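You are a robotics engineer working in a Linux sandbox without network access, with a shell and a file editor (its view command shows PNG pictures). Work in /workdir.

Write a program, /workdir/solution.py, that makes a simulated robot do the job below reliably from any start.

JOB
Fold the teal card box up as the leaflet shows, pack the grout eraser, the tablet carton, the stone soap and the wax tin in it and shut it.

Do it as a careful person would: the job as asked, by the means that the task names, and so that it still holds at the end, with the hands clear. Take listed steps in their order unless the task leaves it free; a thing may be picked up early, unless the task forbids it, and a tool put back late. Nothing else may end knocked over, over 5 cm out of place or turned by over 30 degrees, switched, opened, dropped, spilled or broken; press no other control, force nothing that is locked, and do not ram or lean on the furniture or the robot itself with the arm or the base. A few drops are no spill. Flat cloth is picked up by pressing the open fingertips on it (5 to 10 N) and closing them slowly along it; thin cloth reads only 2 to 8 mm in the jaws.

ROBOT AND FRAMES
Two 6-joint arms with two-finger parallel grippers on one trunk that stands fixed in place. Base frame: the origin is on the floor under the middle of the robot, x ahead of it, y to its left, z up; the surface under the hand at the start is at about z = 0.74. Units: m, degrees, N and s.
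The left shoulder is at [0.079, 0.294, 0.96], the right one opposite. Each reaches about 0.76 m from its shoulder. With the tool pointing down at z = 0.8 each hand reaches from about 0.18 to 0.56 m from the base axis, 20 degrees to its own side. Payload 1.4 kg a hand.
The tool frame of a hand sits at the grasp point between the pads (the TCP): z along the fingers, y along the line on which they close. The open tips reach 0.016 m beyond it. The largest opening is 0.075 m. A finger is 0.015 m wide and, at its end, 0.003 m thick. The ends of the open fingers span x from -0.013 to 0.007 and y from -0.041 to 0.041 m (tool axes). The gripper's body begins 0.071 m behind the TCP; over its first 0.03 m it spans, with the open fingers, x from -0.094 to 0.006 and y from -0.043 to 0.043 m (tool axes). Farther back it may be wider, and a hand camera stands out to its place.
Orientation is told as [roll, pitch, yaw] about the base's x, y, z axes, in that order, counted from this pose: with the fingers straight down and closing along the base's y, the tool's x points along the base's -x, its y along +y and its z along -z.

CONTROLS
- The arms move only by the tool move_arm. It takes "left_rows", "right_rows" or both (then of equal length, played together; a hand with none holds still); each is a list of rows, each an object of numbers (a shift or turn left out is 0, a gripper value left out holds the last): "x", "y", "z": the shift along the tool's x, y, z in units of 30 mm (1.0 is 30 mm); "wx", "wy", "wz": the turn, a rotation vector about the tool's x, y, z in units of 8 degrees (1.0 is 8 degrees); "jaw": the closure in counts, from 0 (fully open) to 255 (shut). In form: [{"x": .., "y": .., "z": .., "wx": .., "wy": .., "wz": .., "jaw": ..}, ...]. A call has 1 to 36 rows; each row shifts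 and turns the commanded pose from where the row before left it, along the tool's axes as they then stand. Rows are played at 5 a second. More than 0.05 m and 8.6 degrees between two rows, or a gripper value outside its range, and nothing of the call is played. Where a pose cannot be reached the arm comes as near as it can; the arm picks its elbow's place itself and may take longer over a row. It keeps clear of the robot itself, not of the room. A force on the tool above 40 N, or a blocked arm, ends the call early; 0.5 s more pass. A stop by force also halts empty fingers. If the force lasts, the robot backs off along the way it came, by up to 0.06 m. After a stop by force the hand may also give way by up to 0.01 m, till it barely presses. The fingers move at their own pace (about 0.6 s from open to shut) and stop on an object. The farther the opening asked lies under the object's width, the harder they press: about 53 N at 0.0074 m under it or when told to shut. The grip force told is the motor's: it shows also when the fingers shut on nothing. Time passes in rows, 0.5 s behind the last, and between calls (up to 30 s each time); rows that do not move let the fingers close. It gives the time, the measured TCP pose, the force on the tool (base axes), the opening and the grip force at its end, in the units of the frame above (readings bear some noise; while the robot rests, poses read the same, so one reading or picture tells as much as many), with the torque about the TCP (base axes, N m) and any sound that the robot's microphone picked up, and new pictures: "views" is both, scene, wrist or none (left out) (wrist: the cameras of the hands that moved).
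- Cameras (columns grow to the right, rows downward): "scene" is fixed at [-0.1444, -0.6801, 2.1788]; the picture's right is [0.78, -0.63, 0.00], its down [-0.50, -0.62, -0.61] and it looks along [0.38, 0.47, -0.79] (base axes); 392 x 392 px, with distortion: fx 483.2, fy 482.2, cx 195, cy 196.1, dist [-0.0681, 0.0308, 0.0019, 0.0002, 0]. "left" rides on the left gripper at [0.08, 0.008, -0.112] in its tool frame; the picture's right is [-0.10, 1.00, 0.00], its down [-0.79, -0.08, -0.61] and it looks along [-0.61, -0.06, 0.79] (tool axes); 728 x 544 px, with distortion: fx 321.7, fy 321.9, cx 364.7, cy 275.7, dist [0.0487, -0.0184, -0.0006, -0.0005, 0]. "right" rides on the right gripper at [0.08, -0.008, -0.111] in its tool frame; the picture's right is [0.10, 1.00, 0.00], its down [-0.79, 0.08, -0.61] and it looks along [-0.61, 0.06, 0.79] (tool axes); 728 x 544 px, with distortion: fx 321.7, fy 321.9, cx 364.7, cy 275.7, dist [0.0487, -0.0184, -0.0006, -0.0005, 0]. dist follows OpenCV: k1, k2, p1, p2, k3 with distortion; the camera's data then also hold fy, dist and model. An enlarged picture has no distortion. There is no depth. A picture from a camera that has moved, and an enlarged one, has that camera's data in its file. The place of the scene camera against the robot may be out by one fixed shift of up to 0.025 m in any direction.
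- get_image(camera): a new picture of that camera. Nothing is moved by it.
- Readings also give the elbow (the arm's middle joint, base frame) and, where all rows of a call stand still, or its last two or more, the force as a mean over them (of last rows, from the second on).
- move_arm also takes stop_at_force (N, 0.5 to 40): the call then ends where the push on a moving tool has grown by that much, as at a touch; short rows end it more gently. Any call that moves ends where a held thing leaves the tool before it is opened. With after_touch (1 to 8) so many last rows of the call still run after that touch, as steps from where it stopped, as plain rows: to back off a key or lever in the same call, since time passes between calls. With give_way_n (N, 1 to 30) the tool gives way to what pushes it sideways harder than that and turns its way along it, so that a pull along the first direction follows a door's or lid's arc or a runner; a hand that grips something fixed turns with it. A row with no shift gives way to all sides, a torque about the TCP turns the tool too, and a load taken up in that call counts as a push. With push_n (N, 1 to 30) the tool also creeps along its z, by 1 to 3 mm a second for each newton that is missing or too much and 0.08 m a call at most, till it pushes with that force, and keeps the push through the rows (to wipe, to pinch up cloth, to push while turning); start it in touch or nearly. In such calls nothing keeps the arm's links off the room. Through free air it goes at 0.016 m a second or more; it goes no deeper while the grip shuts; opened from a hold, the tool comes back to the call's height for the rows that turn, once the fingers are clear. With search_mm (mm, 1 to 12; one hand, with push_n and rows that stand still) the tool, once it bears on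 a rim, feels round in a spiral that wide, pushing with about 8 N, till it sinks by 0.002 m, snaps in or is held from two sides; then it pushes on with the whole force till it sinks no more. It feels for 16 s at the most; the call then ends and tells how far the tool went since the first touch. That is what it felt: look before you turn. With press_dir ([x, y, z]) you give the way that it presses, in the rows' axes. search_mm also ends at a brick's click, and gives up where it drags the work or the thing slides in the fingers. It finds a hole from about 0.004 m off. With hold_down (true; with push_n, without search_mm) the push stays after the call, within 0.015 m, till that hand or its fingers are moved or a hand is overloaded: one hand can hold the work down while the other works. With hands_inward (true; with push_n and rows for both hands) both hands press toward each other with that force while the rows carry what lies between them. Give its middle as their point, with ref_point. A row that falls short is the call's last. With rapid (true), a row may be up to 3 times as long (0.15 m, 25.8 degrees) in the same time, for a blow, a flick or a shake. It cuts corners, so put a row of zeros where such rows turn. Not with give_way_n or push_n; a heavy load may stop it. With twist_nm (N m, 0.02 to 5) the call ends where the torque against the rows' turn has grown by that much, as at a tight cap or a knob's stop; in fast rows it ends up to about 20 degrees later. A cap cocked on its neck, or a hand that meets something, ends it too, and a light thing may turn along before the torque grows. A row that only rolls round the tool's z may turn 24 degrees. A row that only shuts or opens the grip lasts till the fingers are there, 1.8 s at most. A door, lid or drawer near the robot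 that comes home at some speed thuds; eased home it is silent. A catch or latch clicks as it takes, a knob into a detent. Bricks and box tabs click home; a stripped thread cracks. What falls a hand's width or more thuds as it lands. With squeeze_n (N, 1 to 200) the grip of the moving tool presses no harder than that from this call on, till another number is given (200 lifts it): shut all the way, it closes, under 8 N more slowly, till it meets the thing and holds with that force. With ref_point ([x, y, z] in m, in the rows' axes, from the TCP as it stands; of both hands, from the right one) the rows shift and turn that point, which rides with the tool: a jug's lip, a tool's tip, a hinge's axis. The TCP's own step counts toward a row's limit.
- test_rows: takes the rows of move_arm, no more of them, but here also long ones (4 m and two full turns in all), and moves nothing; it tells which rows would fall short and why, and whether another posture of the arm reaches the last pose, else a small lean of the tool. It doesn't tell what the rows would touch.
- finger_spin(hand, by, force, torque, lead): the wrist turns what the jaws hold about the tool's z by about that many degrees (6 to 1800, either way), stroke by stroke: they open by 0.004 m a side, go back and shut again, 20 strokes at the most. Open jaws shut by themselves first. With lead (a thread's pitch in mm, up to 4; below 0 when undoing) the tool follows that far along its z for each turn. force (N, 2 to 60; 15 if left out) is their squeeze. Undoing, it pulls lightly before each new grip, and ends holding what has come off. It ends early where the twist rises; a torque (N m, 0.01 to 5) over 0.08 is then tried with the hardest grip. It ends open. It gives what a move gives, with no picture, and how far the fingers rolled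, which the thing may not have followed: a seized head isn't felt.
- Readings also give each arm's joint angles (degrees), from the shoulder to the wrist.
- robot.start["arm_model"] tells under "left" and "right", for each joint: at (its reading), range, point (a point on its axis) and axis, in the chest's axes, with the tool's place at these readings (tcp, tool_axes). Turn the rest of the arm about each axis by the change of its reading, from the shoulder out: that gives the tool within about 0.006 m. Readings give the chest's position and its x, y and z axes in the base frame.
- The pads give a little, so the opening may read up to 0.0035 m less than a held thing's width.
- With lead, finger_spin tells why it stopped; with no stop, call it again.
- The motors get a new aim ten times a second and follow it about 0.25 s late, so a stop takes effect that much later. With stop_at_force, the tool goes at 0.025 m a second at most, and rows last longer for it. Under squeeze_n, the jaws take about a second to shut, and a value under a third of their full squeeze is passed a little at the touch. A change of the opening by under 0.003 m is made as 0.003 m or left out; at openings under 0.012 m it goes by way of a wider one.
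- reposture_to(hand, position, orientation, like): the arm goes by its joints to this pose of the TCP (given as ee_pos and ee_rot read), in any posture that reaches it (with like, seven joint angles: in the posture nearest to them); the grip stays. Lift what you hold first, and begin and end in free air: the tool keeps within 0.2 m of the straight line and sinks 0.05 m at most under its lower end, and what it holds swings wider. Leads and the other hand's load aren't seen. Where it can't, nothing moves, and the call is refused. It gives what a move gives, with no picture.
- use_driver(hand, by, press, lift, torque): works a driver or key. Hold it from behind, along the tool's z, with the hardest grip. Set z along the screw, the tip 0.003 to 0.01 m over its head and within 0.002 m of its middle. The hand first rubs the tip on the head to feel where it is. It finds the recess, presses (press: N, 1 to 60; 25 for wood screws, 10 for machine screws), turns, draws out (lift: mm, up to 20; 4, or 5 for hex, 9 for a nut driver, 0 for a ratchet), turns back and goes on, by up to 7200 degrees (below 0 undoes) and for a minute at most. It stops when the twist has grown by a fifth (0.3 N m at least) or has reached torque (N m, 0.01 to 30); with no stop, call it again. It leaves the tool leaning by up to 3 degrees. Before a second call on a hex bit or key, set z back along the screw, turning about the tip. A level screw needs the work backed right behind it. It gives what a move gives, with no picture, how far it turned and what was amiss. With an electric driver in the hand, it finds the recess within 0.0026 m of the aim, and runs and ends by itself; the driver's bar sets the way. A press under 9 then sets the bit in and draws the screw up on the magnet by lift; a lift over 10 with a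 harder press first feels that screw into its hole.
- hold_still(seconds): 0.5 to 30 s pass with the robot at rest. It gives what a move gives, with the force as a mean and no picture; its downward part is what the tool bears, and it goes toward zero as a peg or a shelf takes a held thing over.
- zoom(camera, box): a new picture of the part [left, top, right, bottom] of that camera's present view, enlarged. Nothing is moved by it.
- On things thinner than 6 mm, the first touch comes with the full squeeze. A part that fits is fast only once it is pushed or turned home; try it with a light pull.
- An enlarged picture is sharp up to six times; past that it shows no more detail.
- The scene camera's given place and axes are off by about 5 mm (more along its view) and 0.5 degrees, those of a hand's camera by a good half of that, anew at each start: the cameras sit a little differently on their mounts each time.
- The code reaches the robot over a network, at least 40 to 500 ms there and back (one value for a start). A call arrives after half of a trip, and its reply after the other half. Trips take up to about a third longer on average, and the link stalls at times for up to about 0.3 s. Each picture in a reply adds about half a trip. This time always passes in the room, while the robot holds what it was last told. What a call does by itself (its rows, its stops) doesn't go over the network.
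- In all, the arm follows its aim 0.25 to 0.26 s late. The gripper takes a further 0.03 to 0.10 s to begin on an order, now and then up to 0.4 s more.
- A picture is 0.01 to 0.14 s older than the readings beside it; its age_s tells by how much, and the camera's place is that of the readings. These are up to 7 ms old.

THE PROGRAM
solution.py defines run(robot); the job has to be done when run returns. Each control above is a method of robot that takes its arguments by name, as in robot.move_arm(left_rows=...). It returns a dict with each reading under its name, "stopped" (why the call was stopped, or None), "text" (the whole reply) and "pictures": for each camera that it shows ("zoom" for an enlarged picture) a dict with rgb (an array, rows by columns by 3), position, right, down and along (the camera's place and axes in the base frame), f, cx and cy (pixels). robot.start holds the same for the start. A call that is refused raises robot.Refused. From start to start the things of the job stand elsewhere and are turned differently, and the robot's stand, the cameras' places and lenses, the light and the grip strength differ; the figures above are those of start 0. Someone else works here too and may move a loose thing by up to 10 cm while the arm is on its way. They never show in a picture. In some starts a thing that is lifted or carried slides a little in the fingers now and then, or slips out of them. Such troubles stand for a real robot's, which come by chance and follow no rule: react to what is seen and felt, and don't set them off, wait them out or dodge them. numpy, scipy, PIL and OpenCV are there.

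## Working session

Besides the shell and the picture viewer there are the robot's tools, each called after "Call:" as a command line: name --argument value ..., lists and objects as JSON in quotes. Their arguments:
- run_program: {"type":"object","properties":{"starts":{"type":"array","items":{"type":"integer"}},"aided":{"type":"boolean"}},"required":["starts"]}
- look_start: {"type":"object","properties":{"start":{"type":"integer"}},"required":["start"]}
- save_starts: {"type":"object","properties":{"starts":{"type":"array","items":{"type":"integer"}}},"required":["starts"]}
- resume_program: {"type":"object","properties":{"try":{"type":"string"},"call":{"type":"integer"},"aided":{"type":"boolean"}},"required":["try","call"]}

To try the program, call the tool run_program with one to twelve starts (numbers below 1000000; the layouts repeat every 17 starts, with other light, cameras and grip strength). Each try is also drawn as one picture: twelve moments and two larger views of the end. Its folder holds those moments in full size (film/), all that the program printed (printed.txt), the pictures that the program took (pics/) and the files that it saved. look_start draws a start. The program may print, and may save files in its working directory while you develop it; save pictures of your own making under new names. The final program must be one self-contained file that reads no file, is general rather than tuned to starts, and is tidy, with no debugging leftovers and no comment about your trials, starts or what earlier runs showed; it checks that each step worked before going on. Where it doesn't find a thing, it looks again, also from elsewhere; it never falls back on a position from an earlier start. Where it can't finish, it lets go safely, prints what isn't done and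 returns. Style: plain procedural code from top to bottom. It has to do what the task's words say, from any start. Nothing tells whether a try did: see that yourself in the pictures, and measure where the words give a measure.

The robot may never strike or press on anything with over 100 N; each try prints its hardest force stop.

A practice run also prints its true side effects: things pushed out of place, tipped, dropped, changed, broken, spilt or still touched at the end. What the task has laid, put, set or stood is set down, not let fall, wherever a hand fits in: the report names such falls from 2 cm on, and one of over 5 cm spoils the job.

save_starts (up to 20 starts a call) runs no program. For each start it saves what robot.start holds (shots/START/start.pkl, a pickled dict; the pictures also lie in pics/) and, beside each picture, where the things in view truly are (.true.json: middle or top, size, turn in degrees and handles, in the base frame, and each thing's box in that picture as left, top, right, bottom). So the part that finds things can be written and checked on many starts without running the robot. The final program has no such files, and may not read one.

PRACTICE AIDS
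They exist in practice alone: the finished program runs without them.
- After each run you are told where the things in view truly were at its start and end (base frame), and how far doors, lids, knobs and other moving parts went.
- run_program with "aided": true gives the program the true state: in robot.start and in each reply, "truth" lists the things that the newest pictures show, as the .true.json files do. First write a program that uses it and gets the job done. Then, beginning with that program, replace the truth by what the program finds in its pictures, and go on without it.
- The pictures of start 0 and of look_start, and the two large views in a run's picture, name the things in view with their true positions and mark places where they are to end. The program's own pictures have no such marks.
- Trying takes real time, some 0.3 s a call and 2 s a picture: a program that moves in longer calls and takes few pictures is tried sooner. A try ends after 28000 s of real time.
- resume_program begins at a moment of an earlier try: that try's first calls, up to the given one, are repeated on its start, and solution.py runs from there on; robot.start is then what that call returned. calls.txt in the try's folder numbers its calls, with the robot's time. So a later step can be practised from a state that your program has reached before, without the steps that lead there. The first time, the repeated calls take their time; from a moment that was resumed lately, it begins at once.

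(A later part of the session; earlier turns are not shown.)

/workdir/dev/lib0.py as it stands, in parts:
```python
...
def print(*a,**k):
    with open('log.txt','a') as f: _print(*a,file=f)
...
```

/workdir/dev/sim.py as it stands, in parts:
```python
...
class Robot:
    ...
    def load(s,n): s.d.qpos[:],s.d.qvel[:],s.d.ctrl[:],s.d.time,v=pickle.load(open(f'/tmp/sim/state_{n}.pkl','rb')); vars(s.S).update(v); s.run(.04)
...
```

```bash
cd /workdir; cat src/c_vision.py dev/devlib.py dev/sim.py dev/k1.py dev/k2.py dev/k3.py dev/mk.sh dev/reach.py
```

```text
# ---------------------------------------------------------------- pictures

def camera_pose(picture):
    R = Rotation.from_matrix(np.array([picture[k] for k in ("right", "down", "along")]).T).as_matrix()
    return pose(R, np.array(picture["position"]) * 1000)


def project(picture, points):
    """Pixels of points given in the camera's frame, and whether each is in the picture."""
    depth = np.maximum(points[..., 2], 1.0)
    x, y = points[..., 0] / depth, points[..., 1] / depth
    k1, k2, p1, p2, _ = picture.get("dist", np.zeros(5))
    r = np.minimum(x * x + y * y, 2.6)
    s = 1 + k1 * r + k2 * r * r
    u = picture["f"] * (x * s + 2 * p1 * x * y + p2 * (r + 2 * x * x)) + picture["cx"]
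    v = picture.get("fy", picture["f"]) * (y * s + p1 * (r + 2 * y * y) + 2 * p2 * x * y) + picture["cy"]
    rows, columns = picture["rgb"].shape[:2]
    return np.stack([u, v], -1), (depth > 20) & (u > 3) & (v > 3) & (u < columns - 4) & (v < rows - 4)


def sample(image, pixels, order=1):
    return map_coordinates(image, [pixels[..., 1], pixels[..., 0]], order=order, mode="nearest")


def take_shot(hand):
    """The picture in the last reply, with its colour maps and the arm's joints."""
    picture = world.reply["pictures"][hand]
    rgb = cv2.GaussianBlur(picture["rgb"].astype(np.float32), (0, 0), 0.8)
    colour, light = rgb[..., 1:].mean(-1) - rgb[..., 0], rgb.mean(-1)
    teal = colour / (light + 8)
    dark = cv2.morphologyEx(((teal < 0.3) & (light < 50)).astype(np.uint8), cv2.MORPH_OPEN, np.ones((5, 5)))
    return SimpleNamespace(hand=hand, picture=picture, colour=colour, light=light, teal=teal,
                           hidden=cv2.dilate(dark, np.ones((7, 7))), q=true_joints(hand))


def shot_pose(shot):
    arm = world.arms[shot.hand]
    return chain(arm, shot.q)[0] @ arm.camera


def find_edges(shot, points, outward, along, width):
    """For model edge points in the camera's frame: the card's edge nearest to each across its line."""
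    pixels, ok = project(shot.picture, points)
    tangent = project(shot.picture, points + 0.1 * along)[0] - pixels
    normal = tangent[:, ::-1] * (1, -1) / (np.linalg.norm(tangent, axis=1)[:, None] + 1e-9)
    normal *= np.sign(((project(shot.picture, points + 0.1 * outward)[0] - pixels) * normal).sum(1))[:, None]
    offsets = np.arange(-width - 2, width + 2.1, 0.5)
    line = pixels[:, None] + normal[:, None] * offsets[:, None]
    profile = sample(shot.colour, line) if width < 10 else 150 * np.clip(sample(shot.teal, line), 0.15, 0.5)
    drop, offsets = (profile[:, :-4] - profile[:, 4:]) * (1 - sample(shot.hidden, line, 0)[:, 2:-2]), offsets[2:-2]
    best = (drop * np.exp(-0.35 * (offsets / width) ** 2))[:, 1:-1].argmax(1) + 1
    a, b, c = (drop[np.arange(len(best)), best + k] for k in (-1, 0, 1))
    ok &= (b > 8) & (a > 0) & (c > 0) & (b >= a) & (b >= c)
    shift = offsets[best] + 0.25 * (a - c) / np.minimum(a - 2 * b + c, -1e-6)
    return pixels + normal * shift[:, None], normal, ok


def fit_blank(shot, view):
    """Refine the flat blank's pose in the camera's frame; gives it, its weight matrix and the points that agree."""
    points, outward = blank_rim()
    for width in (45, 30, 20, 12, 6, 4, 3, 3):
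        out = outward @ view[:3, :3].T
        found, normal, ok = find_edges(shot, apply(view, points), out, cross(out, view[:3, 2]), width)
        if ok.sum() < 40:
            return view, None, 0

        def misses(x):
            pixels = project(shot.picture, apply(nudge(x) @ view, points[ok]))[0]
            return np.r_[((pixels - found[ok]) * normal[ok]).sum(1), x / (3, 3, 3, 10, 10, 10) * width / 4]

        fit = least_squares(misses, np.zeros(6), loss="cauchy", f_scale=max(width / 8, 0.4))
        view = nudge(fit.x) @ view
    spread = np.linalg.inv(fit.jac.T @ fit.jac) * 2.0 + np.diag(vec(0.1, 0.1, 0.1, 0.4, 0.4, 0.4) ** 2)
    return view, np.linalg.cholesky(np.linalg.inv(spread)).T, (abs(fit.fun[:-6]) < 1).sum()


def calibrate(sightings):
    """Fit the joints' offsets, the cameras' seats and the blank's place to all sightings of the flat blank."""
    box, prior = world.box, np.r_[ERROR_SPREAD, ERROR_SPREAD, 30, 100, 100]

    def misses(x):
        for hand, errors in zip(HANDS, (x[:17], x[17:34])):
            set_errors(world.arms[hand], USUAL_ERRORS + errors)
        world.box = box @ nudge((0, 0, *x[34:], 0))
        out = []
        for shot, view, weight in sightings:
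            error = inverse(shot_pose(shot)) @ world.box @ inverse(view)
            out.append(weight @ np.r_[np.degrees(cv2.Rodrigues(error[:3, :3])[0].ravel()), error[:3, 3]])
        return np.concatenate(out + [x / prior])

    fit = least_squares(misses, np.zeros(37), loss="soft_l1", f_scale=2, x_scale=prior)
    world.errors = fit.x
    return misses(fit.x)[:-37].reshape(-1, 6)


# ---- dev helpers
import pickle, time, builtins
np.set_printoptions(precision=1,suppress=True,linewidth=220)
SIM=None
import faulthandler
def watchdog(s): faulthandler.dump_traceback_later(s,exit=True,file=open('watchdog.txt','w'))
def snap(tag='',**k):
    if SIM: SIM.snap(tag,**k)
def log(*a,**k):
    with open('log.txt','a') as f: builtins.print(*a,file=f)
LIMIT=1500
class Wrap:
    def __init__(s,robot,n=0): s._r=robot; s.n=n; s.start=robot.start; s.Refused=robot.Refused; s.t0=time.time(); watchdog(200)
    def __getattr__(s,name):
        f=getattr(s._r,name)
        def g(**kw):
            watchdog(420); r=f(**kw); s.n+=1; watchdog(200)
            if time.time()-s.t0>LIMIT: raise SystemExit('real time limit')
            x=[l for l in r.get('text','').split('\n') if l and not l.startswith(('t:','left_','right_','chest','left joints allow','right joints allow','truth','stops so far'))]
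            if x and name!='get_image': log('   TEXT',' / '.join(x)[:420])
            for t in r.get('truth',[]): world.truth[t['name'].replace('teal card box ','')]=t|{'n':s.n}
            return r
        return g
SHORT={'left side':'side-','right side':'side+','left front ear':'front ear-','right front ear':'front ear+','left back ear':'back ear-','right back ear':'back ear+','front wall':'front','wall top':'top','inner wall':'inner','back wall':'back','lid':'lid'}
def tname(n):
    if n in SHORT: return SHORT[n]
    if 'wing' in n: return 'wing-' if 'left' in n else 'wing+'
    return 'flap' if 'flap' in n else n
def tfolds(): return {tname(n):t['now'] for n,t in world.truth.items() if 'now' in t}
def tbox():
    b=world.truth['teal card box']; return pose(turn([0,0,b['yaw']]),[b['centre'][0]*1000,b['centre'][1]*1000,740])
def tstate():
    b=world.truth['teal card box']; d=inverse(world.box)@world.gauge@tbox() if hasattr(world,'gauge') else np.eye(4)
    return f"box {d[0,3]:.0f},{d[1,3]:.0f},{turn_of(d[:3,:3])[2]:.0f} z{b['centre'][2]*1000-741:.0f} t{b['tilt']} "+' '.join(f"{tname(n).replace('front ear','fe').replace('back ear','be')}:{t['now']:.0f}{'' if t['n']==world.robot.n else '?'}" for n,t in sorted(world.truth.items()) if 'now' in t and abs(t['now'])>1.5)
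def sync(): world.box=world.gauge@tbox(); world.folds=dict.fromkeys(PANELS,0.)|tfolds()
def survey(*a,**k):
    if not SIM and PICS: dev_pics()
    sync(); log('  SURVEY',tbox()[:2,3].round(),round(yaw_of(tbox())),tstate(),'t',world.reply['t'])
PICS=False
def dev_begin(robot):
    world.truth={t['name'].replace('teal card box ',''):t|{'n':0} for t in robot.start.get('truth',[])}; begin(Wrap(robot))
def ckpt(name):
    if SIM: SIM.save(name)
    log('CKPT',name,world.robot.n,'t',world.reply['t'],'real',round(time.time()-world.robot.t0))
    pickle.dump({k:v for k,v in vars(world).items() if k!='robot'}|{'n':world.robot.n},open(('/tmp/sim/' if SIM else '')+f'ck_{name}.pkl','wb'))
def restore(robot,f=None,local=None):
    """f: remote checkpoint(s) 'NNN/name' (the start is found from the arm model); local: replica checkpoint"""
    if SIM and not local or not SIM and not f:
        dev_begin(robot); which(); world.box=tbox(); world.gauge=np.eye(4)
        if SIM: park('left','right')
        else: dev_calibrate(); ckpt('cal')
        return
    if SIM: SIM.load(local); d=pickle.load(open(f'/tmp/sim/ck_{local}.pkl','rb'))
    else:
        import glob
        C=[pickle.load(open(p,'rb')) for g in f.split() for p in glob.glob('/workdir/runs/%s*/ck_%s.pkl'%tuple(g.split('/')))]
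        d=min(C,key=lambda d:sum(np.abs(np.array(d['reply'][h+'_ee_pos'])-robot.start[h+'_ee_pos']).sum() for h in HANDS)+abs(d['reply']['t']-robot.start['t'])/100)
    world.robot=Wrap(robot,d.pop('n')); vars(world).update(d)
_move=move; SPLIT=False; VIEW=None; QUIET=False
def move(h,ways,**kw):
    import sys
    fr=sys._getframe(1); tag=fr.f_code.co_name
    k=SPLIT if SPLIT and len(ways)>1 else len(ways)
    for i in range(0,len(ways),k):
        part=ways[i:i+k]; w=part[-1]
        try: _move(h,part,**kw)
        finally:
            p,R=in_box(h,w.at); s=f"{h[0]} {w.p.round()} e{(p-w.p).round()} r{turn_of(R@w.R.T).round()} F{(world.box[:3,:3].T@world.reply[h+'_force']).round()} w{world.reply[h+'_opening']*1000:.0f} g{world.reply[h+'_gripper_force']:.0f}".replace('. ',' ').replace('.]',']').replace('-0','0')
            if QUIET and SIM: SIM.quiet()
            if not QUIET: log(world.robot.n,tag,' '.join(s.split()).replace('[ ','['),'|',tstate(),'|',SIM.touch(True) if SIM else '')
            if VIEW is not None: snap(f'{world.robot.n} {tag}',**VIEW)
def dev(**k): globals().update(k)
def pic(*cams):
    for c in cams: world.reply=world.reply|world.robot.get_image(camera=c)
def dev_calibrate(n=7):
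    world.box=tbox(); rng=np.random.default_rng(1); S=[]; world.ks=[]
    for h in HANDS:
        park(OTHER[h]); a=world.arms[h]; Q=[]
        for _ in range(600):
            if len(Q)==n: break
            R=turn([*rng.uniform(-45,45,2),0])@tool(-Z,-heading(-110+220*len(Q)/(n-1)+rng.uniform(-20,20)+30*(h=='right'))); al=R@a.seat[:3,2]
            if al[2]>-0.6: continue
            p=apply(world.box,[rng.uniform(-60,60),rng.uniform(-60,130),0])-al*rng.uniform(200,330)-R@a.seat[:3,3]
            q0=Q[-1] if Q else a.q; q,e=solve_joints(a,pose(R,p),a.zero,60,0.1)
            if e>0.1 or not ELBOW[0]<q[2]<ELBOW[1]: continue
            H=np.vstack([apply(chain(a,q0+(q-q0)*s)[0],HULL) for s in np.linspace(0,1,10)[1:]])
            if H[:,2].min()>790 and H[:,0].max()<590 and H[:,0].min()>150: Q.append(q)
        for q in Q:
            play({h:[(x,np.zeros(6),0) for x in [*joint_run(a.q,q),q]]},rapid=True,views='wrist'); s=take_shot(h)
            view,W,k=fit_blank(s,inverse(shot_pose(s))@world.box); world.ks.append(int(k))
            if k>80: S.append((s,view,W))
    r=calibrate(S); log('cal res',world.ks,r.std(0),abs(r).max(1)); world.gauge=world.box@inverse(tbox()); log('gauge',turn_of(world.gauge[:3,:3]),world.box[:3,3]-tbox()[:3,3])
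    park('right')
def gf(h): return f"g{world.reply[h+'_gripper_force']:.0f} o{world.reply[h+'_opening']*1000:.1f}"
LAY=[(411,209),(420,203),(368,155),(356,309),(412,160),(415,184),(367,-4),(403,191),(413,131),(437,148),(511,164),(435,204),(414,162),(477,55),(358,127),(504,168),(440,210)]
def which():
    if not hasattr(world,'layout'): world.layout=int(np.linalg.norm(np.array(LAY)-tbox()[:2,3],axis=1).argmin())
    return world.layout
def safe(f,*a,**k):
    try: f(*a,**k); return True
    except (Trouble,world.robot.Refused) as e:
        log('TROUBLE',f.__name__,a,e)
        for h in HANDS:
            rebase(h)
            if tool_pose(h)[2,3]<800:
                p,R=aimed(h); move(h,[way(p,R,jaw=75,rows=3),way(p+Z*70,R)],squeeze_n=200)
"""My own rough model of the robot and the box, for designing moves: python3 dev/sim.py START [x y yaw] [hinge=angle ...]"""
import sys,os,pickle,runpy,json,glob,time,numpy as np,mujoco,cv2
from scipy.spatial.transform import Rotation as Rot
OUT=os.environ.get('OUT','/tmp/sim'); os.makedirs(OUT,exist_ok=True); os.chdir(OUT); open('log.txt','w')
G=runpy.run_path(os.environ.get('SOL','/workdir/solution.py'))['run'].__globals__; g=type('g',(),G); W=G['world']
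P=G['PANELS']; HANDS=G['HANDS']; chain=G['chain']; sag=G['sag']; pose=G['pose']; turn=G['turn']
LONG={'side-':'left side','side+':'right side','front ear-':'left front ear','front ear+':'right front ear','back ear-':'left back ear','back ear+':'right back ear','front':'front wall','top':'wall top','inner':'inner wall','back':'back wall','lid':'lid','flap':'lid flap','wing-':'left lid wing','wing+':'right lid wing'}
LEN={'side':127,'front ear':40,'back ear':40,'front':175,'top':168,'inner':167,'back':173,'lid':165,'flap':154,'wing':110}
f=lambda v,s=1e-3:' '.join(f'{x*s:.6g}' for x in np.ravel(v))
quat=lambda R:f(Rot.from_matrix(R).as_quat()[[3,0,1,2]],1)
def build(st,things,box,err):
    assets=[]; act=[]; eq=[]
    def mesh(n,V,rgba,extra=''):
        assets.append(f'<mesh name="{n}" vertex="{f(V)}"/>'); return f'<geom name="{n}" type="mesh" mesh="{n}" rgba="{rgba}" {extra}/>'
    def bx(n,lo,hi,rgba,extra=''): lo,hi=np.array(lo,float),np.array(hi,float); return f'<geom name="{n}" type="box" pos="{f((lo+hi)/2)}" size="{f((hi-lo)/2)}" rgba="{rgba}" {extra}/>'
    arms={}; s=''
    for k,h in enumerate(HANDS):
        a=arms[h]=G['make_arm'](st,h); a.seat=np.eye(4); G['set_errors'](a,G['USUAL_ERRORS']+err[k]); prev=np.zeros(3); c=f'contype="{2<<k}" conaffinity="{1|(4>>k)}"'; dark='.25 .25 .28 1' if k==0 else '.35 .25 .25 1'
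        for i in range(6):
            kp=G['STIFFNESS'][i]/1000
            s+=f'<body pos="{f(a.points[i]-prev)}" gravcomp="1"><inertial pos="0 0 0" mass="{[.2,.3,1.2,.8,.3,.3][i]}" diaginertia="1e-3 1e-3 1e-3"/><joint name="{h}{i}" axis="{f(a.axes[i],1)}" damping="{[5,5,5,1.2,1.2,1][i]}" armature="{[.03,.03,.03,.005,.005,.005][i]}" frictionloss="{kp*G["FRICTION_LAG"][i]*1.1}" solreffriction="0.004 1" solimpfriction=".99 .99 .001"/>'
            if 0<i<5: s+=f'<geom name="{h[0]}.link{i}" type="capsule" fromto="0 0 0 {f(a.points[i+1]-a.points[i])}" size=".03" rgba=".8 .8 .8 1" {c}/>'
            act.append(f'<position joint="{h}{i}" kp="{kp}"/>'); prev=a.points[i]
        s+=f'<body name="{h}" pos="{f(a.home[:3,3]-prev)}" quat="{quat(a.home[:3,:3])}" gravcomp="1"><inertial pos="-.04 0 -.1" mass=".5" diaginertia="1e-3 1e-3 1e-3"/>'
        s+=bx(h[0]+'.body',(-96,-43,-100),(6,43,-68),dark,c)+bx(h[0]+'.cam',(62,-24,-135),(105,24,-98),dark,c)+bx(h[0]+'.arm',(0,-15,-125),(70,15,-108),dark,c)+f'<geom name="{h[0]}.motor" type="cylinder" fromto="-.0445 0 -.1 -.0445 0 -.15" size=".03" rgba="{dark}" {c}/>'
        for sg in (1,-1):
            n=h[0]+'.f'+'+-'[sg<0]; sec=lambda z,x0,x1,t:[(x,sg*y,z) for x in (x0,x1) for y in (0,t)]
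            s+=f'<body gravcomp="1"><inertial pos="0 0 0" mass=".08" diaginertia="1e-4 1e-4 1e-4"/><joint name="{n}" type="slide" axis="0 {sg} 0" damping="30" armature=".5" frictionloss="1" range="0 .0375"/>'
            s+=mesh(n,sec(16,-7,4,2.2)+sec(-9,-29.5,4,7),dark,c+f' friction="{os.environ.get("PAD",.9)}" priority="1"')+mesh(n+'2',sec(-9,-29.5,4,7)+sec(-54,-70,6,26)+sec(-68,-80,6,26),dark,c+' friction=".6" priority="1"')+'</body>'
        act.append(f'<position joint="{h[0]}.f+" kp="28800" forcerange="-106 106"/>'); eq.append(f'<joint joint1="{h[0]}.f+" joint2="{h[0]}.f-" solref=".004 1" solimp=".999 .999 .001"/>')
        s+='</body>'*7
    def panel(n,org):
        p=P[n]; o=np.zeros(3) if p.point is None else p.point; V=p.outline.copy(); col='.1 .6 .6 1' if n.rstrip('+-') in('floor','front','side','back','lid') else '.15 .75 .55 1'
        if n=='inner': V=V[[4,5,6,7]]
        if n=='floor': V=V*(0.985,0.98)
        area=cv2.contourArea(V.astype('float32')); m=area*0.55e-6*5
        t=f'<body name="{n}" pos="{f(o-org)}" gravcomp="0.8">' if p.parent else f'<body name="floor" pos="{f(box[:3,3])}" quat="{quat(box[:3,:3])}" gravcomp="0.8"><freejoint name="floor"/>'
        if p.parent: t+=f'<joint name="{n}" axis="{f(p.axis,1)}" stiffness="{LEN[n.rstrip("+-")]*0.047*57.3e-3}" damping=".004" armature="5e-5" range="-30 175"/>'
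        t+=mesh(n,[np.r_[v,z]-o for v in V for z in (0,2.8)],col,f'mass="{m}"')
        return t+''.join(panel(c,o) for c in P if P[c].parent==n)+'</body>'
    s+=panel('floor',np.zeros(3))
    for t in things:
        if 'yaw' not in t or 'centre' not in t: continue
        n=t['name']; R=turn([0,0,t['yaw']]); z=np.array(t['size'])*1000; c=np.array(t['centre'])*1000
        if 'tray' in n:
            s+=f'<body name="{n}" pos="{f((c[0],c[1],740))}" quat="{quat(R)}">'+bx('tray',(-85,-110,0),(85,110,4),'.5 .5 .5 1')+''.join(bx(f'tray{i}',lo+(0,),hi+(12,),'.5 .5 .5 1') for i,(lo,hi) in enumerate([((-85,-110),(-82,110)),((82,-110),(85,110)),((-85,-110),(85,-107)),((-85,107),(85,110))]))+'</body>'
        elif 'teal' not in n:
            s+=f'<body name="{n}" pos="{f((c[0],c[1],744.05+z[2]/2))}" quat="{quat(R)}"><freejoint/><geom name="{n}" mass=".04" rgba=".7 .4 .2 1" '+(f'type="cylinder" size="{f(z[1:]/2)}"' if 'tin' in n else f'type="box" size="{f(z/2)}"')+'/></body>'
    x=f'''<mujoco><option timestep=".002" integrator="implicitfast" cone="elliptic" impratio="10" iterations="30" tolerance="1e-6"><flag sleep="disable"/></option><default><geom friction="{os.environ.get('MU',.5)}" solref=".004 1" solimp=".98 .998 .0005"/></default><asset>{''.join(assets)}</asset><worldbody>
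    <geom name="table" type="plane" pos="0 0 .74" size="2 2 .1" rgba=".8 .75 .65 1"/>{s}</worldbody><equality>{''.join(eq)}</equality><actuator>{''.join(act)}</actuator></mujoco>'''
    return mujoco.MjModel.from_xml_string(x),arms
class Robot:
    class Refused(Exception): pass
    def __init__(s,n,box=None,folds={},seed=None):
        st=s.st=pickle.load(open(f'/workdir/shots/{n}/start.pkl','rb')); s.things={t['name']:t for p in glob.glob(f'/workdir/shots/{n}/pics/*.true.json') for t in json.load(open(p))['things']}
        b=s.things['teal card box']; box=box or (b['centre'][0]*1000,b['centre'][1]*1000,b['yaw'])
        err=np.zeros((2,17)) if seed is None else np.random.default_rng(seed).normal(size=(2,17))*np.r_[.1,.06,.08,.3,.3,.5,np.zeros(11)]
        s.m,s.arms=build(st,s.things.values(),pose(turn([0,0,box[2]]),(*box[:2],740)),err); m=s.m; d=s.d=mujoco.MjData(m); s.S=S=type(W)()
        s.hq=np.array([m.joint(n).qposadr[0] for n in LONG]); s.k0=m.jnt_stiffness.copy(); S.rest=np.array([folds.get(n,0.) for n in LONG],float); d.qpos[s.hq]=np.radians(S.rest); S.latched=False
        s.jq={h:m.joint(h+'0').qposadr[0]+np.arange(6) for h in HANDS}; s.ja={h:7*k+np.arange(6) for k,h in enumerate(HANDS)}; S.cmd={}; S.q={}; S.jaw={h:75. for h in HANDS}; S.sq={h:53 for h in HANDS}
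        for h in HANDS:
            a=s.arms[h]; q=S.q[h]=np.radians(st[h+'_joint angles'])[[0,1,3,4,5,6]]; d.qpos[s.jq[h]]=d.ctrl[s.ja[h]]=q+sag(a,q)-a.zero; S.cmd[h]=chain(a.told,q)[0]
            d.joint(h[0]+'.f+').qpos=d.joint(h[0]+'.f-').qpos=d.ctrl[s.ja[h][0]+6]=.0375
        s.snd=[]; s.seen={}; s.film=[]; s.run(.3); s.start=s.reply(None)|{k:st[k] for k in('arm_model','chest axes','chest position','pictures')}
    def save(s,n): pickle.dump((s.d.qpos.copy(),s.d.qvel.copy(),s.d.ctrl.copy(),s.d.time,vars(s.S)),open(f'/tmp/sim/state_{n}.pkl','wb'))
    def load(s,n): s.d.qpos[:],s.d.qvel[:],s.d.ctrl[:],s.d.time,v=pickle.load(open(f'/tmp/sim/state_{n}.pkl','rb')); vars(s.S).update(v); s.run(.04)
    def q(s,h): a=s.arms[h]; q=s.d.qpos[s.jq[h]]+a.zero; return q-sag(a,q)
    def wrench(s,h):
        T,p,ax=chain(s.arms[h],s.d.qpos[s.jq[h]]+s.arms[h].zero); J=np.hstack([np.cross(ax,T[:3,3]-p),ax]); tau=-G['STIFFNESS']*(s.d.ctrl[s.ja[h]]-s.d.qpos[s.jq[h]])+np.array([5,5,5,1.2,1.2,1])*1000*s.d.qvel[s.jq[h]]
        return np.r_[np.linalg.lstsq(J[:,:3],tau,rcond=1e-3)[0],0,0,0]
    def run(s,T,goal={}):
        m,d,S=s.m,s.d,s.S; n=max(1,round(T/.02)); c0=d.ctrl.copy()
        for i in range(n):
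            for h in HANDS:
                if h in goal: d.ctrl[s.ja[h]]=c0[s.ja[h]]+(goal[h]-c0[s.ja[h]])*(i+1)/n
                j=s.ja[h][0]+6; d.ctrl[j]+=np.clip((S.jaw[h] if S.jaw[h]>.1 else -8)/2000-d.ctrl[j],-.00125,.00125); m.actuator_forcerange[j,0]=-2*S.sq[h]
            th=np.degrees(d.qpos[s.hq]); e=np.maximum(25,.5*abs(th)); S.rest=np.clip(S.rest,th-e,th+e); S.rest+=np.where(th-S.rest>15,np.maximum(.6*th-S.rest,0),0)*.02/9
            m.qpos_spring[s.hq]=np.radians(S.rest); i_=list(LONG).index('inner'); m.jnt_stiffness[:]=s.k0
            tip=G['apply'](G['panel_poses'](dict(zip(LONG,th)))['inner'],(0,-164.6,1.4))
            if not S.latched and tip[1]<-58.5 and tip[2]<2.5 and th[i_]>45: S.latched=True; s.snd.append('click')
            if S.latched:
                for k in('front','top','inner'): m.jnt_stiffness[m.joint(k).id]=8; m.qpos_spring[m.joint(k).qposadr[0]]=np.pi/2
            mujoco.mj_step(m,d,10)
            for k,v in s.contacts().items(): s.seen[k]=max(v,s.seen.get(k,0))
    def contacts(s):
        o={}; d=s.d; F=d.efc_force; ad=d.contact.efc_address
        for (a,b),e in zip(d.contact.geom,ad):
            if e>=0 and F[e]>0.1: k=(a,b); o[k]=o.get(k,0)+F[e]
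        return o
    def touch(s,ever=False):
        o=s.seen if ever else s.contacts(); N=lambda i:s.m.geom(i).name.replace('front ear','fe').replace('back ear','be').rstrip('2'); D={}
        for (a,b),v in o.items():
            if v>.6 and N(b)!='tray' and not('table' in N(a) and '.' not in N(b)): k=N(a)+'/'+N(b); D[k]=max(v,D.get(k,0))
        r=' '.join(f'{k}:{v:.0f}' for k,v in D.items()); s.seen={}; r+=''.join(f' {k}{v:.0f}' for k,v in s.flag.items())+(f' hh{s.hh:.0f}' if s.hh<60 else ''); s.hh=999; s.flag={}; return r
    def reply(s,stop):
        r={'stopped':stop,'text':'\n'.join([stop or '']+s.snd),'t':round(s.d.time,1),'pictures':{}}; s.snd=[]; T=[]
        for h in HANDS:
            q=s.q(h); X=chain(s.arms[h].told,q)[0]; w=s.wrench(h)
            r|={h+'_ee_pos':X[:3,3]/1000,h+'_ee_rot':Rot.from_matrix(X[:3,:3]@np.diag([-1,1,-1])).as_euler('xyz',degrees=True),h+'_joint angles':np.insert(np.degrees(q),2,0),h+'_opening':2*s.d.joint(h[0]+'.f+').qpos[0],h+'_gripper_force':abs(s.d.actuator_force[s.ja[h][0]+6])/2,h+'_force':w[:3],h+'_moment':w[3:]}
        for n,t in s.things.items():
            if n=='teal card box' or 'teal' not in n and 'yaw' in t and 'centre' in t:
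                b=s.d.body('floor' if 'teal' in n else n); R=b.xmat.reshape(3,3); T.append(t|{'centre':b.xpos+(0,0,.001*('teal' in n)),'yaw':np.degrees(np.arctan2(R[1,0],R[0,0])),'tilt':round(np.degrees(np.arccos(min(1,R[2,2]))))})
        r['truth']=T+[{'name':'teal card box '+LONG[n],'now':np.degrees(s.d.qpos[j])} for n,j in zip(LONG,s.hq)]; return r
    def move_arm(s,left_rows=(),right_rows=(),squeeze_n=None,**kw):
        S=s.S; rows={'left':left_rows,'right':right_rows}; stop=None; s.run(.2)
        for i in range(max(map(len,rows.values()))):
            goal={}
            for h,R in rows.items():
                if not R: continue
                r=R[i]; a=s.arms[h]; S.cmd[h]=S.cmd[h]@pose(turn([8*r.get(k,0) for k in('wx','wy','wz')]),[30*r.get(k,0) for k in 'xyz'])
                q,e=G['solve_joints'](a.told,S.cmd[h],S.q[h]); S.q[h]=q; goal[h]=q+sag(a,s.q(h))-a.zero
                if e>3: stop='out of reach'
                if 'jaw' in r: S.jaw[h]=75*(1-r['jaw']/255)
                if squeeze_n: S.sq[h]=min(53,squeeze_n)
            s.run(.2,goal); s.watch()
            if any(np.linalg.norm(s.wrench(h)[:3])>40 for h in goal): stop='force'
            if stop:
                for h in HANDS: q=S.q[h]=s.q(h); S.cmd[h]=chain(s.arms[h].told,q)[0]; s.d.ctrl[s.ja[h]]=s.d.qpos[s.jq[h]]
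                break
        s.run(.5); return s.reply(stop)
    def watch(s):
        m,d=s.m,s.d; GG=[[i for i in range(m.ngeom) if m.geom(i).name.startswith(h[0]+'.')] for h in HANDS]
        if np.linalg.norm(d.body('left').xpos-d.body('right').xpos)<.4:
            s.hh=min(s.hh,1000*min(mujoco.mj_geomDistance(m,d,a,b,.1,None) or 1 for a in GG[0] for b in GG[1]))
        for h in HANDS:
            b=d.body(h); T=pose(b.xmat.reshape(3,3),b.xpos*1000); mo,ca=G['apply'](T,[(-44.5,0,-125),(100,0,-112)])
            if mo[0]<230 and abs(mo[1])<460: s.flag[h[0]+'MOTOR']=min(s.flag.get(h[0]+'MOTOR',999),mo[0])
            if np.hypot(ca[0]-60,abs(ca[1])-300)<85 or ca[0]<160 and ca[2]<875: s.flag[h[0]+'CAM']=ca[0]
    hh=999; flag={}
    def quiet(s):
        if s.flag or s.hh<40: G['log']('   NEAR',s.flag,round(s.hh))
        s.touch(True)
    def hold_still(s,seconds): s.run(seconds); return s.reply(None)
    def get_image(s,camera): return {}
    def view(s,eye=(1,-.8,.7),at=(0,0,30),span=380,size=(400,300)):
        b=s.d.body('floor'); R=turn([0,0,np.degrees(np.arctan2(b.xmat[3],b.xmat[0]))]); z=-R@G['unit'](eye); x=G['unit'](np.cross(z,[0,0,1])); y=np.cross(z,x); o=b.xpos+R@at/1000-z*1.2; w,h=size
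        u,v=np.meshgrid(np.arange(w)-w/2,np.arange(h)-h/2); V=z+(u[...,None]*x+v[...,None]*y)*span/1200/w; N=w*h; gid=np.zeros(N,'i4'); dist=np.zeros(N); nr=np.zeros(3*N)
        mujoco.mj_multiRay(s.m,s.d,o,V.ravel(),None,1,-1,gid,dist,nr,N,5.); sh=.55+.45*abs(nr.reshape(-1,3)@G['unit'](-z*.5+x*.4+(0,0,.8)))
        im=(s.m.geom_rgba[gid,:3]*sh[:,None]*255).reshape(h,w,3); e=gid.reshape(h,w); im[1:,1:][(e[1:,1:]!=e[:-1,1:])|(e[1:,1:]!=e[1:,:-1])]*=.6; return im.astype('uint8')
    def snap(s,tag='',**k):
        im=s.view(**k); cv2.putText(im,tag,(4,14),0,.5,(0,0,0),1); s.film.append(im)
    def reel(s):
        F=s.film; c=min(4,len(F)); F=F+[F[0]*0]*(-len(F)%c); cv2.imwrite('/workdir/dev/o.png',np.vstack([np.hstack(F[i:i+c]) for i in range(0,len(F),c)])[...,::-1])
if __name__=='__main__':
    A=sys.argv[2:]; kv=dict((a.split('=')[0].replace('fe','front ear').replace('be','back ear'),float(a.split('=')[1])) for a in A if '=' in a); box=[float(a) for a in A if '=' not in a]; seed=kv.pop('seed',None)
    r=Robot(int(sys.argv[1]),box,kv,seed and int(seed)); G['SIM']=r; t0=time.time()
    try: G['run'](r)
    finally:
        if r.film: r.reel()
        print(open('log.txt').read(),f'sim {r.d.time:.0f} s real {time.time()-t0:.0f} s')
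def run(robot):
    restore(robot); survey()
    for name in ('side+','side-'):
        pry('left',name,45); survey()
        fold_side('left',name); survey()
    ckpt('sides')
    take_side('left','side+',0); carry('left',EARS_PLACE); let_go('left'); survey(); ckpt('s2')
def run(robot):
    restore(robot,local='ears'); park('right'); dev(QUIET=1)
    start_front(); carry('left',FRONT_PLACE); let_go('left'); survey(); ckpt('started')
    dev(QUIET=0,SPLIT=1,VIEW=dict(eye=(1,-.3,.35),at=(0,-40,50),span=330))
    lock_front(); survey(); ckpt('front')
def run(robot):
    restore(robot,local='front'); dev(QUIET=1)
    take_side('left','side-',0); carry('left',WINGS_PLACE); let_go('left'); survey()
    for hand,name in (('right','back ear+'),('left','back ear-')):
        side_holder(OTHER[hand]); log('thick',fold_ear(hand,name)); lift_off(OTHER[hand]); park(OTHER[hand]); park(hand); survey()
    ckpt('bears')
    dev(QUIET=0,SPLIT=1,VIEW=dict(eye=(.5,-1,.5),at=(0,40,70),span=450))
    take_side('left','side-',0); carry('left',tilt=about(vec(0,-66.5,0),13*X))
    approach('right',wing_way('wing+',12,60,0)); move('right',[wing_way('wing+',12,48,20),wing_way('wing+',12,18,28)])
    carry('left',press=12)
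    log('thick',fold_wing('right','wing+',12)); survey(); let_go('left'); ckpt('wing')
#!/bin/bash
cd /workdir; cat src/[a-y]_*.py dev/devlib.py "$@" > solution.py; python3 -m py_compile solution.py
import runpy,pickle,numpy as np
G=runpy.run_path('/workdir/solution.py')['run'].__globals__; globals().update({k:v for k,v in G.items() if k[0]!='_'})
class R: start=pickle.load(open('/workdir/shots/6/start.pkl','rb'))
begin(R)
def ok(h,box,ws,margin=3):
    a=world.arms[h]; q=a.zero; Q=[]
    for w in ws:
        Rr=box[:3,:3]@w.R; q,e=solve_joints(a,pose(Rr,apply(box,w.p)-Rr@w.at),q,60,np.radians(margin)); Q.append(np.degrees(q))
        if e>0.5 or not np.radians(22)<q[2]<np.radians(150): return None
    return np.array(Q)
def B(x,y,yaw): return pose(turn(Z*yaw),(x,y,740))
def J(h,box,w):
    a=world.arms[h]; L=a.limits.copy(); a.limits=np.radians([[-170,170],[-88,118],[2,175],[-170,170],[-30,210],[-270,270]]); R=box[:3,:3]@w.R
    q,e=solve_joints(a,pose(R,apply(box,w.p)-R@w.at),a.zero,100); a.limits=L; T=chain(a,q)[0]
    return ' '.join(f'{x:4.0f}'+('!' if not l[0]+.05<np.radians(x)<l[1]-.05 else ' ') for x,l in zip(np.degrees(q),L))+f' e{e:.0f} mot{apply(T,(-44.5,0,-125))[0]:.0f} cam{apply(T,(100,0,-112)).round()}'
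```

View /workdir/start0/pics/000_scene.png

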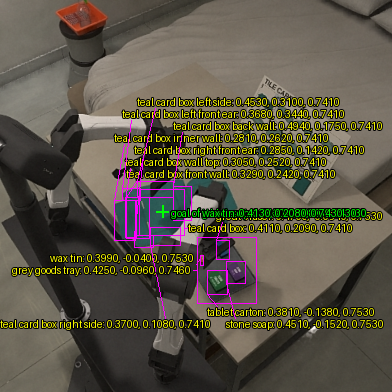

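```bash
cd /workdir; ls runs | tail -20; ls runs/033_start0 runs/033_start0/pics runs/033_start0/film; cat dev/logs.sh; cat dev/mont.py; cat dev/j1.py; nproc; free -g
```

```text
020_start6
021_start6
022_start6
023_start6
024_start6
025_start6
026_start6
027_start6
028_start6
029_start6
030_start6
031_start6
032_start6
033_start0
033_start10
033_start13
033_start3
033_start7
033_start8
034_start9
runs/033_start0:
calls.txt
ck_cal.pkl
ck_sides.pkl
ck_slid.pkl
film
film.png
log.txt
pics
printed.txt
solution.py

runs/033_start0/film:
00_0s.png
01_13s.png
02_24s.png
03_42s.png
04_54s.png
05_70s.png
06_81s.png
07_93s.png
08_105s.png
09_144s.png
10_162s.png
11_184s.png

runs/033_start0/pics:
000_left.json
000_left.png
000_right.json
000_right.png
000_scene.json
000_scene.png
002_left.json
002_left.png
003_left.json
003_left.png
005_left.json
005_left.png
006_left.json
006_left.png
007_left.json
007_left.png
009_left.json
009_left.png
010_left.json
010_left.png
013_right.json
013_right.png
014_right.json
014_right.png
016_right.json
016_right.png
017_right.json
017_right.png
018_right.json
018_right.png
019_right.json
019_right.png
021_right.json
021_right.png
#!/bin/bash
# logs.sh RUN [grep pattern] [width]
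date; for R in /workdir/runs/$1*; do echo "== $(basename $R)"; grep -E "${2:-.}" $R/log.txt | cut -c1-${3:-170}; grep -A12 Traceback $R/printed.txt | tail -4; done
import pickle, numpy as np, cv2, json
from PIL import Image
ims=[]
for s in range(17):
    d=pickle.load(open(f'shots/{s}/start.pkl','rb'))
    im=d['pictures']['scene']['rgb'].copy()
    print(s,im.shape,d['pictures']['scene']['position'],d['pictures']['scene']['f'],d['pictures']['left']['rgb'].shape,d['pictures']['left']['f'],d['left_ee_pos'],d['right_ee_pos'],d['chest position'])
    im=cv2.resize(im,(392,392))
    cv2.putText(im,str(s),(5,25),0,0.9,(255,255,0),2)
    ims.append(im)
ims+= [np.zeros_like(ims[0])]*3
Image.fromarray(np.vstack([np.hstack(ims[i*5:i*5+5]) for i in range(4)])).save('dev/scenes.png')
for s in range(17):
    T={}
    for c in ['scene','left','right']:
        for t in json.load(open(f'shots/{s}/pics/000_{c}.true.json'))['things']:
            T[t['name']]=t
    print('--',s)
    for n,t in T.items():
        if 'size' in t: print('  ',n,t.get('centre',t.get('top')),t['size'],t['yaw'])
    print('  ',[n.replace('teal card box ','') for n,t in T.items() if 'size' not in t])
import re
def run(robot):
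    dev_begin(robot); world.box=tbox(); park('left','right'); r=robot
    def rows(h,poses):
        T=world.arms[h].command; out=[]
        for G in poses:
            c=inverse(T)@G; out.append(dict(zip(("x","y","z","wx","wy","wz"),map(float,np.r_[c[:3,3]/30,turn_of(c[:3,:3])/8])))); T=G
        return out
    first=True
    for h,R,tag,ys in (('left',tool(-Z,-X),'cam back',(0,100,200,300,400,500)),('left',tool(-Z,Y),'cam left',(100,200,300,400)),('right',leaning(-X-Y,45,X-Y),'lean45',(100,30,-50))):
        for y in ys:
            s=''
            for z in (760,800,860):
                t=r.test_rows(**{h+'_rows':rows(h,[pose(R,(400,y,z))]+[pose(R,(x,y,z)) for x in range(340,139,-20)])})['text']
                if first: log(t); first=False
                m=re.search(r'row (\d+): ([^;]*); short by ([\d.]+)',t)
                s+=f' | z{z} '+(f'x{380-20*int(m[1])+float(m[3])*1000:.0f} {m[2][-22:]}' if m else t[:60])
            log(tag,y,s)
    pic('scene')
2
               total        used        free      shared  buff/cache   available
Mem:               3           0           3           0           0           3
Swap:              0           0           0
```

View /workdir/start0/pics/000_left.png

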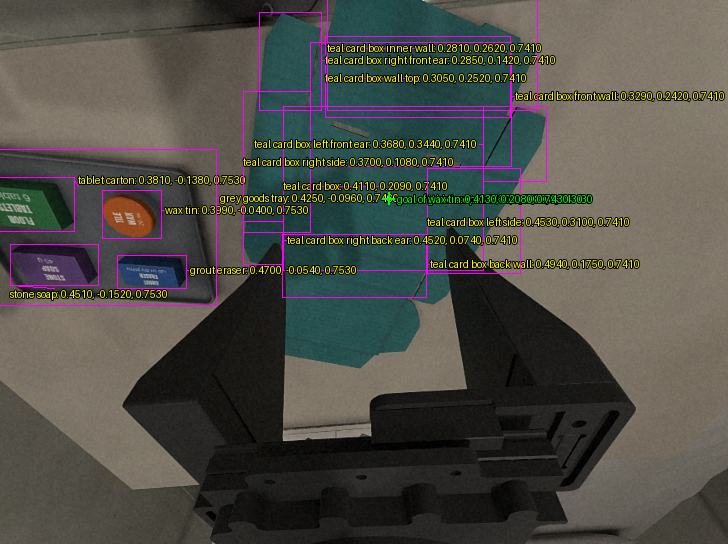

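```bash
cd /workdir; python3 - <<'E'
import pickle,numpy as np
np.set_printoptions(precision=2,suppress=True)
for s in range(17):
    d=pickle.load(open(f'shots/{s}/start.pkl','rb')); p=d['pictures']['scene']
    print(s,np.array(p['position']),round(p['f']),p['rgb'].shape,np.array(p['along']))
E
cat runs/033_start0/log.txt | cut -c1-200 | head -60; cat runs/034_start9/printed.txt | head; ls runs/034_start9/pics; grep -l zoom dev/*.py
```

```text
0 [-0.14 -0.68  2.18] 483 (392, 392, 3) [ 0.38  0.47 -0.79]
1 [0.23 0.7  1.41] 337 (392, 392, 3) [ 0.3  -0.69 -0.66]
2 [0.09 0.65 1.34] 370 (392, 392, 3) [ 0.46 -0.64 -0.62]
3 [0.28 0.94 1.39] 351 (392, 392, 3) [ 0.13 -0.73 -0.67]
4 [-0.7   1.11  2.24] 483 (392, 392, 3) [ 0.53 -0.51 -0.68]
5 [-0.01  0.66  1.35] 379 (392, 392, 3) [ 0.46 -0.64 -0.62]
6 [0.2  0.43 1.49] 343 (392, 392, 3) [ 0.3  -0.58 -0.75]
7 [0.21 0.58 1.62] 388 (392, 392, 3) [ 0.33 -0.41 -0.85]
8 [0.33 0.73 1.4 ] 329 (392, 392, 3) [ 0.17 -0.74 -0.66]
9 [0.1  1.04 1.55] 483 (392, 392, 3) [ 0.36 -0.76 -0.55]
10 [0.28 0.66 1.44] 378 (392, 392, 3) [ 0.29 -0.68 -0.67]
11 [0.35 0.68 1.55] 360 (392, 392, 3) [ 0.15 -0.6  -0.79]
12 [0.14 0.9  1.78] 470 (392, 392, 3) [ 0.19 -0.62 -0.76]
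13 [0.19 0.56 1.48] 345 (392, 392, 3) [ 0.36 -0.56 -0.74]
14 [0.2  0.54 1.55] 372 (392, 392, 3) [ 0.29 -0.46 -0.84]
15 [0.07 0.72 1.38] 404 (392, 392, 3) [ 0.55 -0.58 -0.59]
16 [0.02 0.75 1.38] 319 (392, 392, 3) [ 0.39 -0.69 -0.62]
cal res [371, 304, 204, 277, 361, 376, 242, 348, 230, 217, 297, 309, 297, 204] [0.6 0.8 1.2 0.5 0.4 0.7] [1.6 1.4 1.3 1.  1.  0.7 1.  1.9 0.8 1.2 1.5 2.6 0.9 1.1]
gauge [ 0.   0.  -0.2] [-4.2 -1.2  0. ]
CKPT cal 17 t 34.7 real 82
  SURVEY [411. 209.] -112 box 0,0,0 z0 t0  t 34.7
19 drag l [-146 -172 48] e[1 2 1] r[1 0 0] F[0 0 -1] w0 g39 | box -136,-125,-11 z1 t0  | 
  SURVEY [346. 382.] -123 box -0,0,0 z1 t0  t 42.2
21 drag l [-1 -41 48] e[1 3 0] r[1 0 0] F[0 0 -2] w0 g39 | box -25,-13,-3 z0 t0  | 
  SURVEY [349. 410.] -126 box -0,-0,0 z0 t0  t 46.6
shove 44.18794765653077
   TEXT left hand out of reach, approached as far as the arm can: row 25 (row 25: the arm would meet the robot's body; short by 0.009 m and 2.0 degrees)
23 shove l [54 -122 45] e[10 -5 -50] r[0 -3 -3] F[-1 0 -1] w0 g38 | box 111,47,30 z1 t0  | 
TROUBLE slide2 ((325, 340, -82),) out of reach
24 safe l [64 -127 65] e[-1 4 3] r[1 1 1] F[0 1 -2] w75 g0 | box 105,77,25 z1 t0  | 
CKPT slid 24 t 56.4 real 130
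{'back': 20}
26 pry l [100 0 7] e[4 -1 0] r[0 0 0] F[0 0 2] w75 g0 | box 105,77,25 z1 t0  | 
31 pry l [100 0 1] e[8 0 1] r[0 -2 0] F[1 2 21] w22 g7 | box 102,77,25 z1 t0  | 
32 pry l [108 0 3] e[-13 1 -1] r[-1 2 -1] F[-3 -1 17] w10 g0 | box 103,77,25 z1 t0  | 
33 pry l [108 0 3] e[-17 3 -5] r[1 3 -1] F[-1 0 18] w0 g41 | box 105,78,25 z1 t0  | 
34 pry l [108 0 3] e[-16 3 -8] r[1 3 -2] F[0 0 18] w0 g41 | box 105,78,25 z1 t0  | 
35 pry l [108 0 48] e[0 -1 -2] r[0 0 0] F[-2 1 0] w75 g0 | box 108,77,25 z1 t0  | 
  SURVEY [348. 277.] -101 box 0,0,0 z1 t0  t 75.5
37 pry l [100 0 7] e[-1 -2 -2] r[-1 0 0] F[0 1 1] w75 g0 | box 0,0,0 z1 t0  | 
41 pry l [100 0 1] e[2 -2 -1] r[0 0 0] F[1 0 17] w65 g8 | box 3,-0,0 z0 t0  | 
42 pry l [65 0 3] e[3 -2 -1] r[0 0 0] F[3 3 18] w64 g12 | box 3,-0,0 z0 t0 side+:19 | 
43 pry l [65 0 3] e[1 -2 -2] r[-1 0 0] F[1 -1 19] w59 g8 | box 3,-0,0 z0 t0 side+:40 | 
44 pry l [65 0 3] e[-4 -1 -10] r[0 1 -1] F[1 0 14] w34 g0 | box -6,1,-1 z0 t0 side+:26 | 
45 pry l [65 0 48] e[0 1 0] r[0 0 1] F[0 0 -2] w74 g0 | box -10,0,-1 z0 t0 side+:26 | 
  SURVEY [350. 287.] -102 box -0,0,-0 z0 t0 side+:26 t 94.9
47 fold_side l [144 0 3] e[-1 -2 1] r[-1 0 0] F[2 0 2] w35 g0 | box -0,0,-0 z0 t0 side+:26 | 
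52 fold_side l [98 0 12] e[-2 2 5] r[0 1 0] F[-1 -1 0] w2 g53 | box -9,-1,-0 z1 t0 side+:40 | 
53 fold_side l [76 0 13] e[0 5 5] r[0 -1 1] F[-2 0 7] w2 g53 | box 4,2,1 z0 t0 side+:134 | 
55 fold_side l [93 0 81] e[-1 2 2] r[0 0 0] F[0 -1 -3] w30 g0 | box 4,2,1 z0 t0 side+:80 | 
  SURVEY [351. 283.] -101 box 0,-0,0 z0 t0 side+:80 t 130.7
57 pry l [-100 0 7] e[3 -2 -2] r[-1 0 0] F[0 0 1] w73 g0 | box 0,-0,0 z0 t0 side+:80 | 
62 pry l [-100 0 1] e[-1 -4 -1] r[-1 0 0] F[-1 2 17] w62 g9 | box -1,-0,0 z0 t0 side+:80 | 
63 pry l [-68 0 3] e[1 -3 -5] r[-1 0 1] F[0 1 19] w47 g2 | box 5,1,1 z0 t0 side-:49 side+:79 | 
64 pry l [-68 0 48] e[1 2 0] r[0 0 0] F[1 -1 -2] w74 g0 | box 12,1,1 z0 t0 side-:24 side+:79 | 
  SURVEY [350. 271.] -100 box 0,0,0 z0 t0 side-:24 side+:79 t 148.5
66 fold_side l [-144 0 3] e[4 -3 1] r[0 0 0] F[-2 -1 2] w35 g0 | box 0,0,0 z0 t0 side-:24 side+:79 | 
71 fold_side l [-100 0 14] e[5 0 6] r[0 -1 1] F[-2 0 0] w2 g53 | box 12,-1,0 z1 t0 side-:40 side+:79 | 
72 fold_side l [-74 0 15] e[-1 4 6] r[0 1 0] F[0 -1 6] w2 g53 | box -5,2,0 z0 t0 side-:134 side+:79 | 
74 fold_side l [-93 0 81] e[1 2 1] r[0 0 0] F[0 1 -1] w30 g0 | box -5,2,0 z0 t0 side-:80 side+:79 | 
  SURVEY [353. 276.] -100 box 0,-0,0 z0 t0 side-:80 side+:79 t 183.9
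CKPT sides 74 t 183.9 real 437
000_left.json
000_left.png
000_right.json
000_right.png
000_scene.json
000_scene.png
042_scene.json
042_scene.png
dev/e2.py
dev/e3.py
dev/lib0.py
dev/rect.py
```

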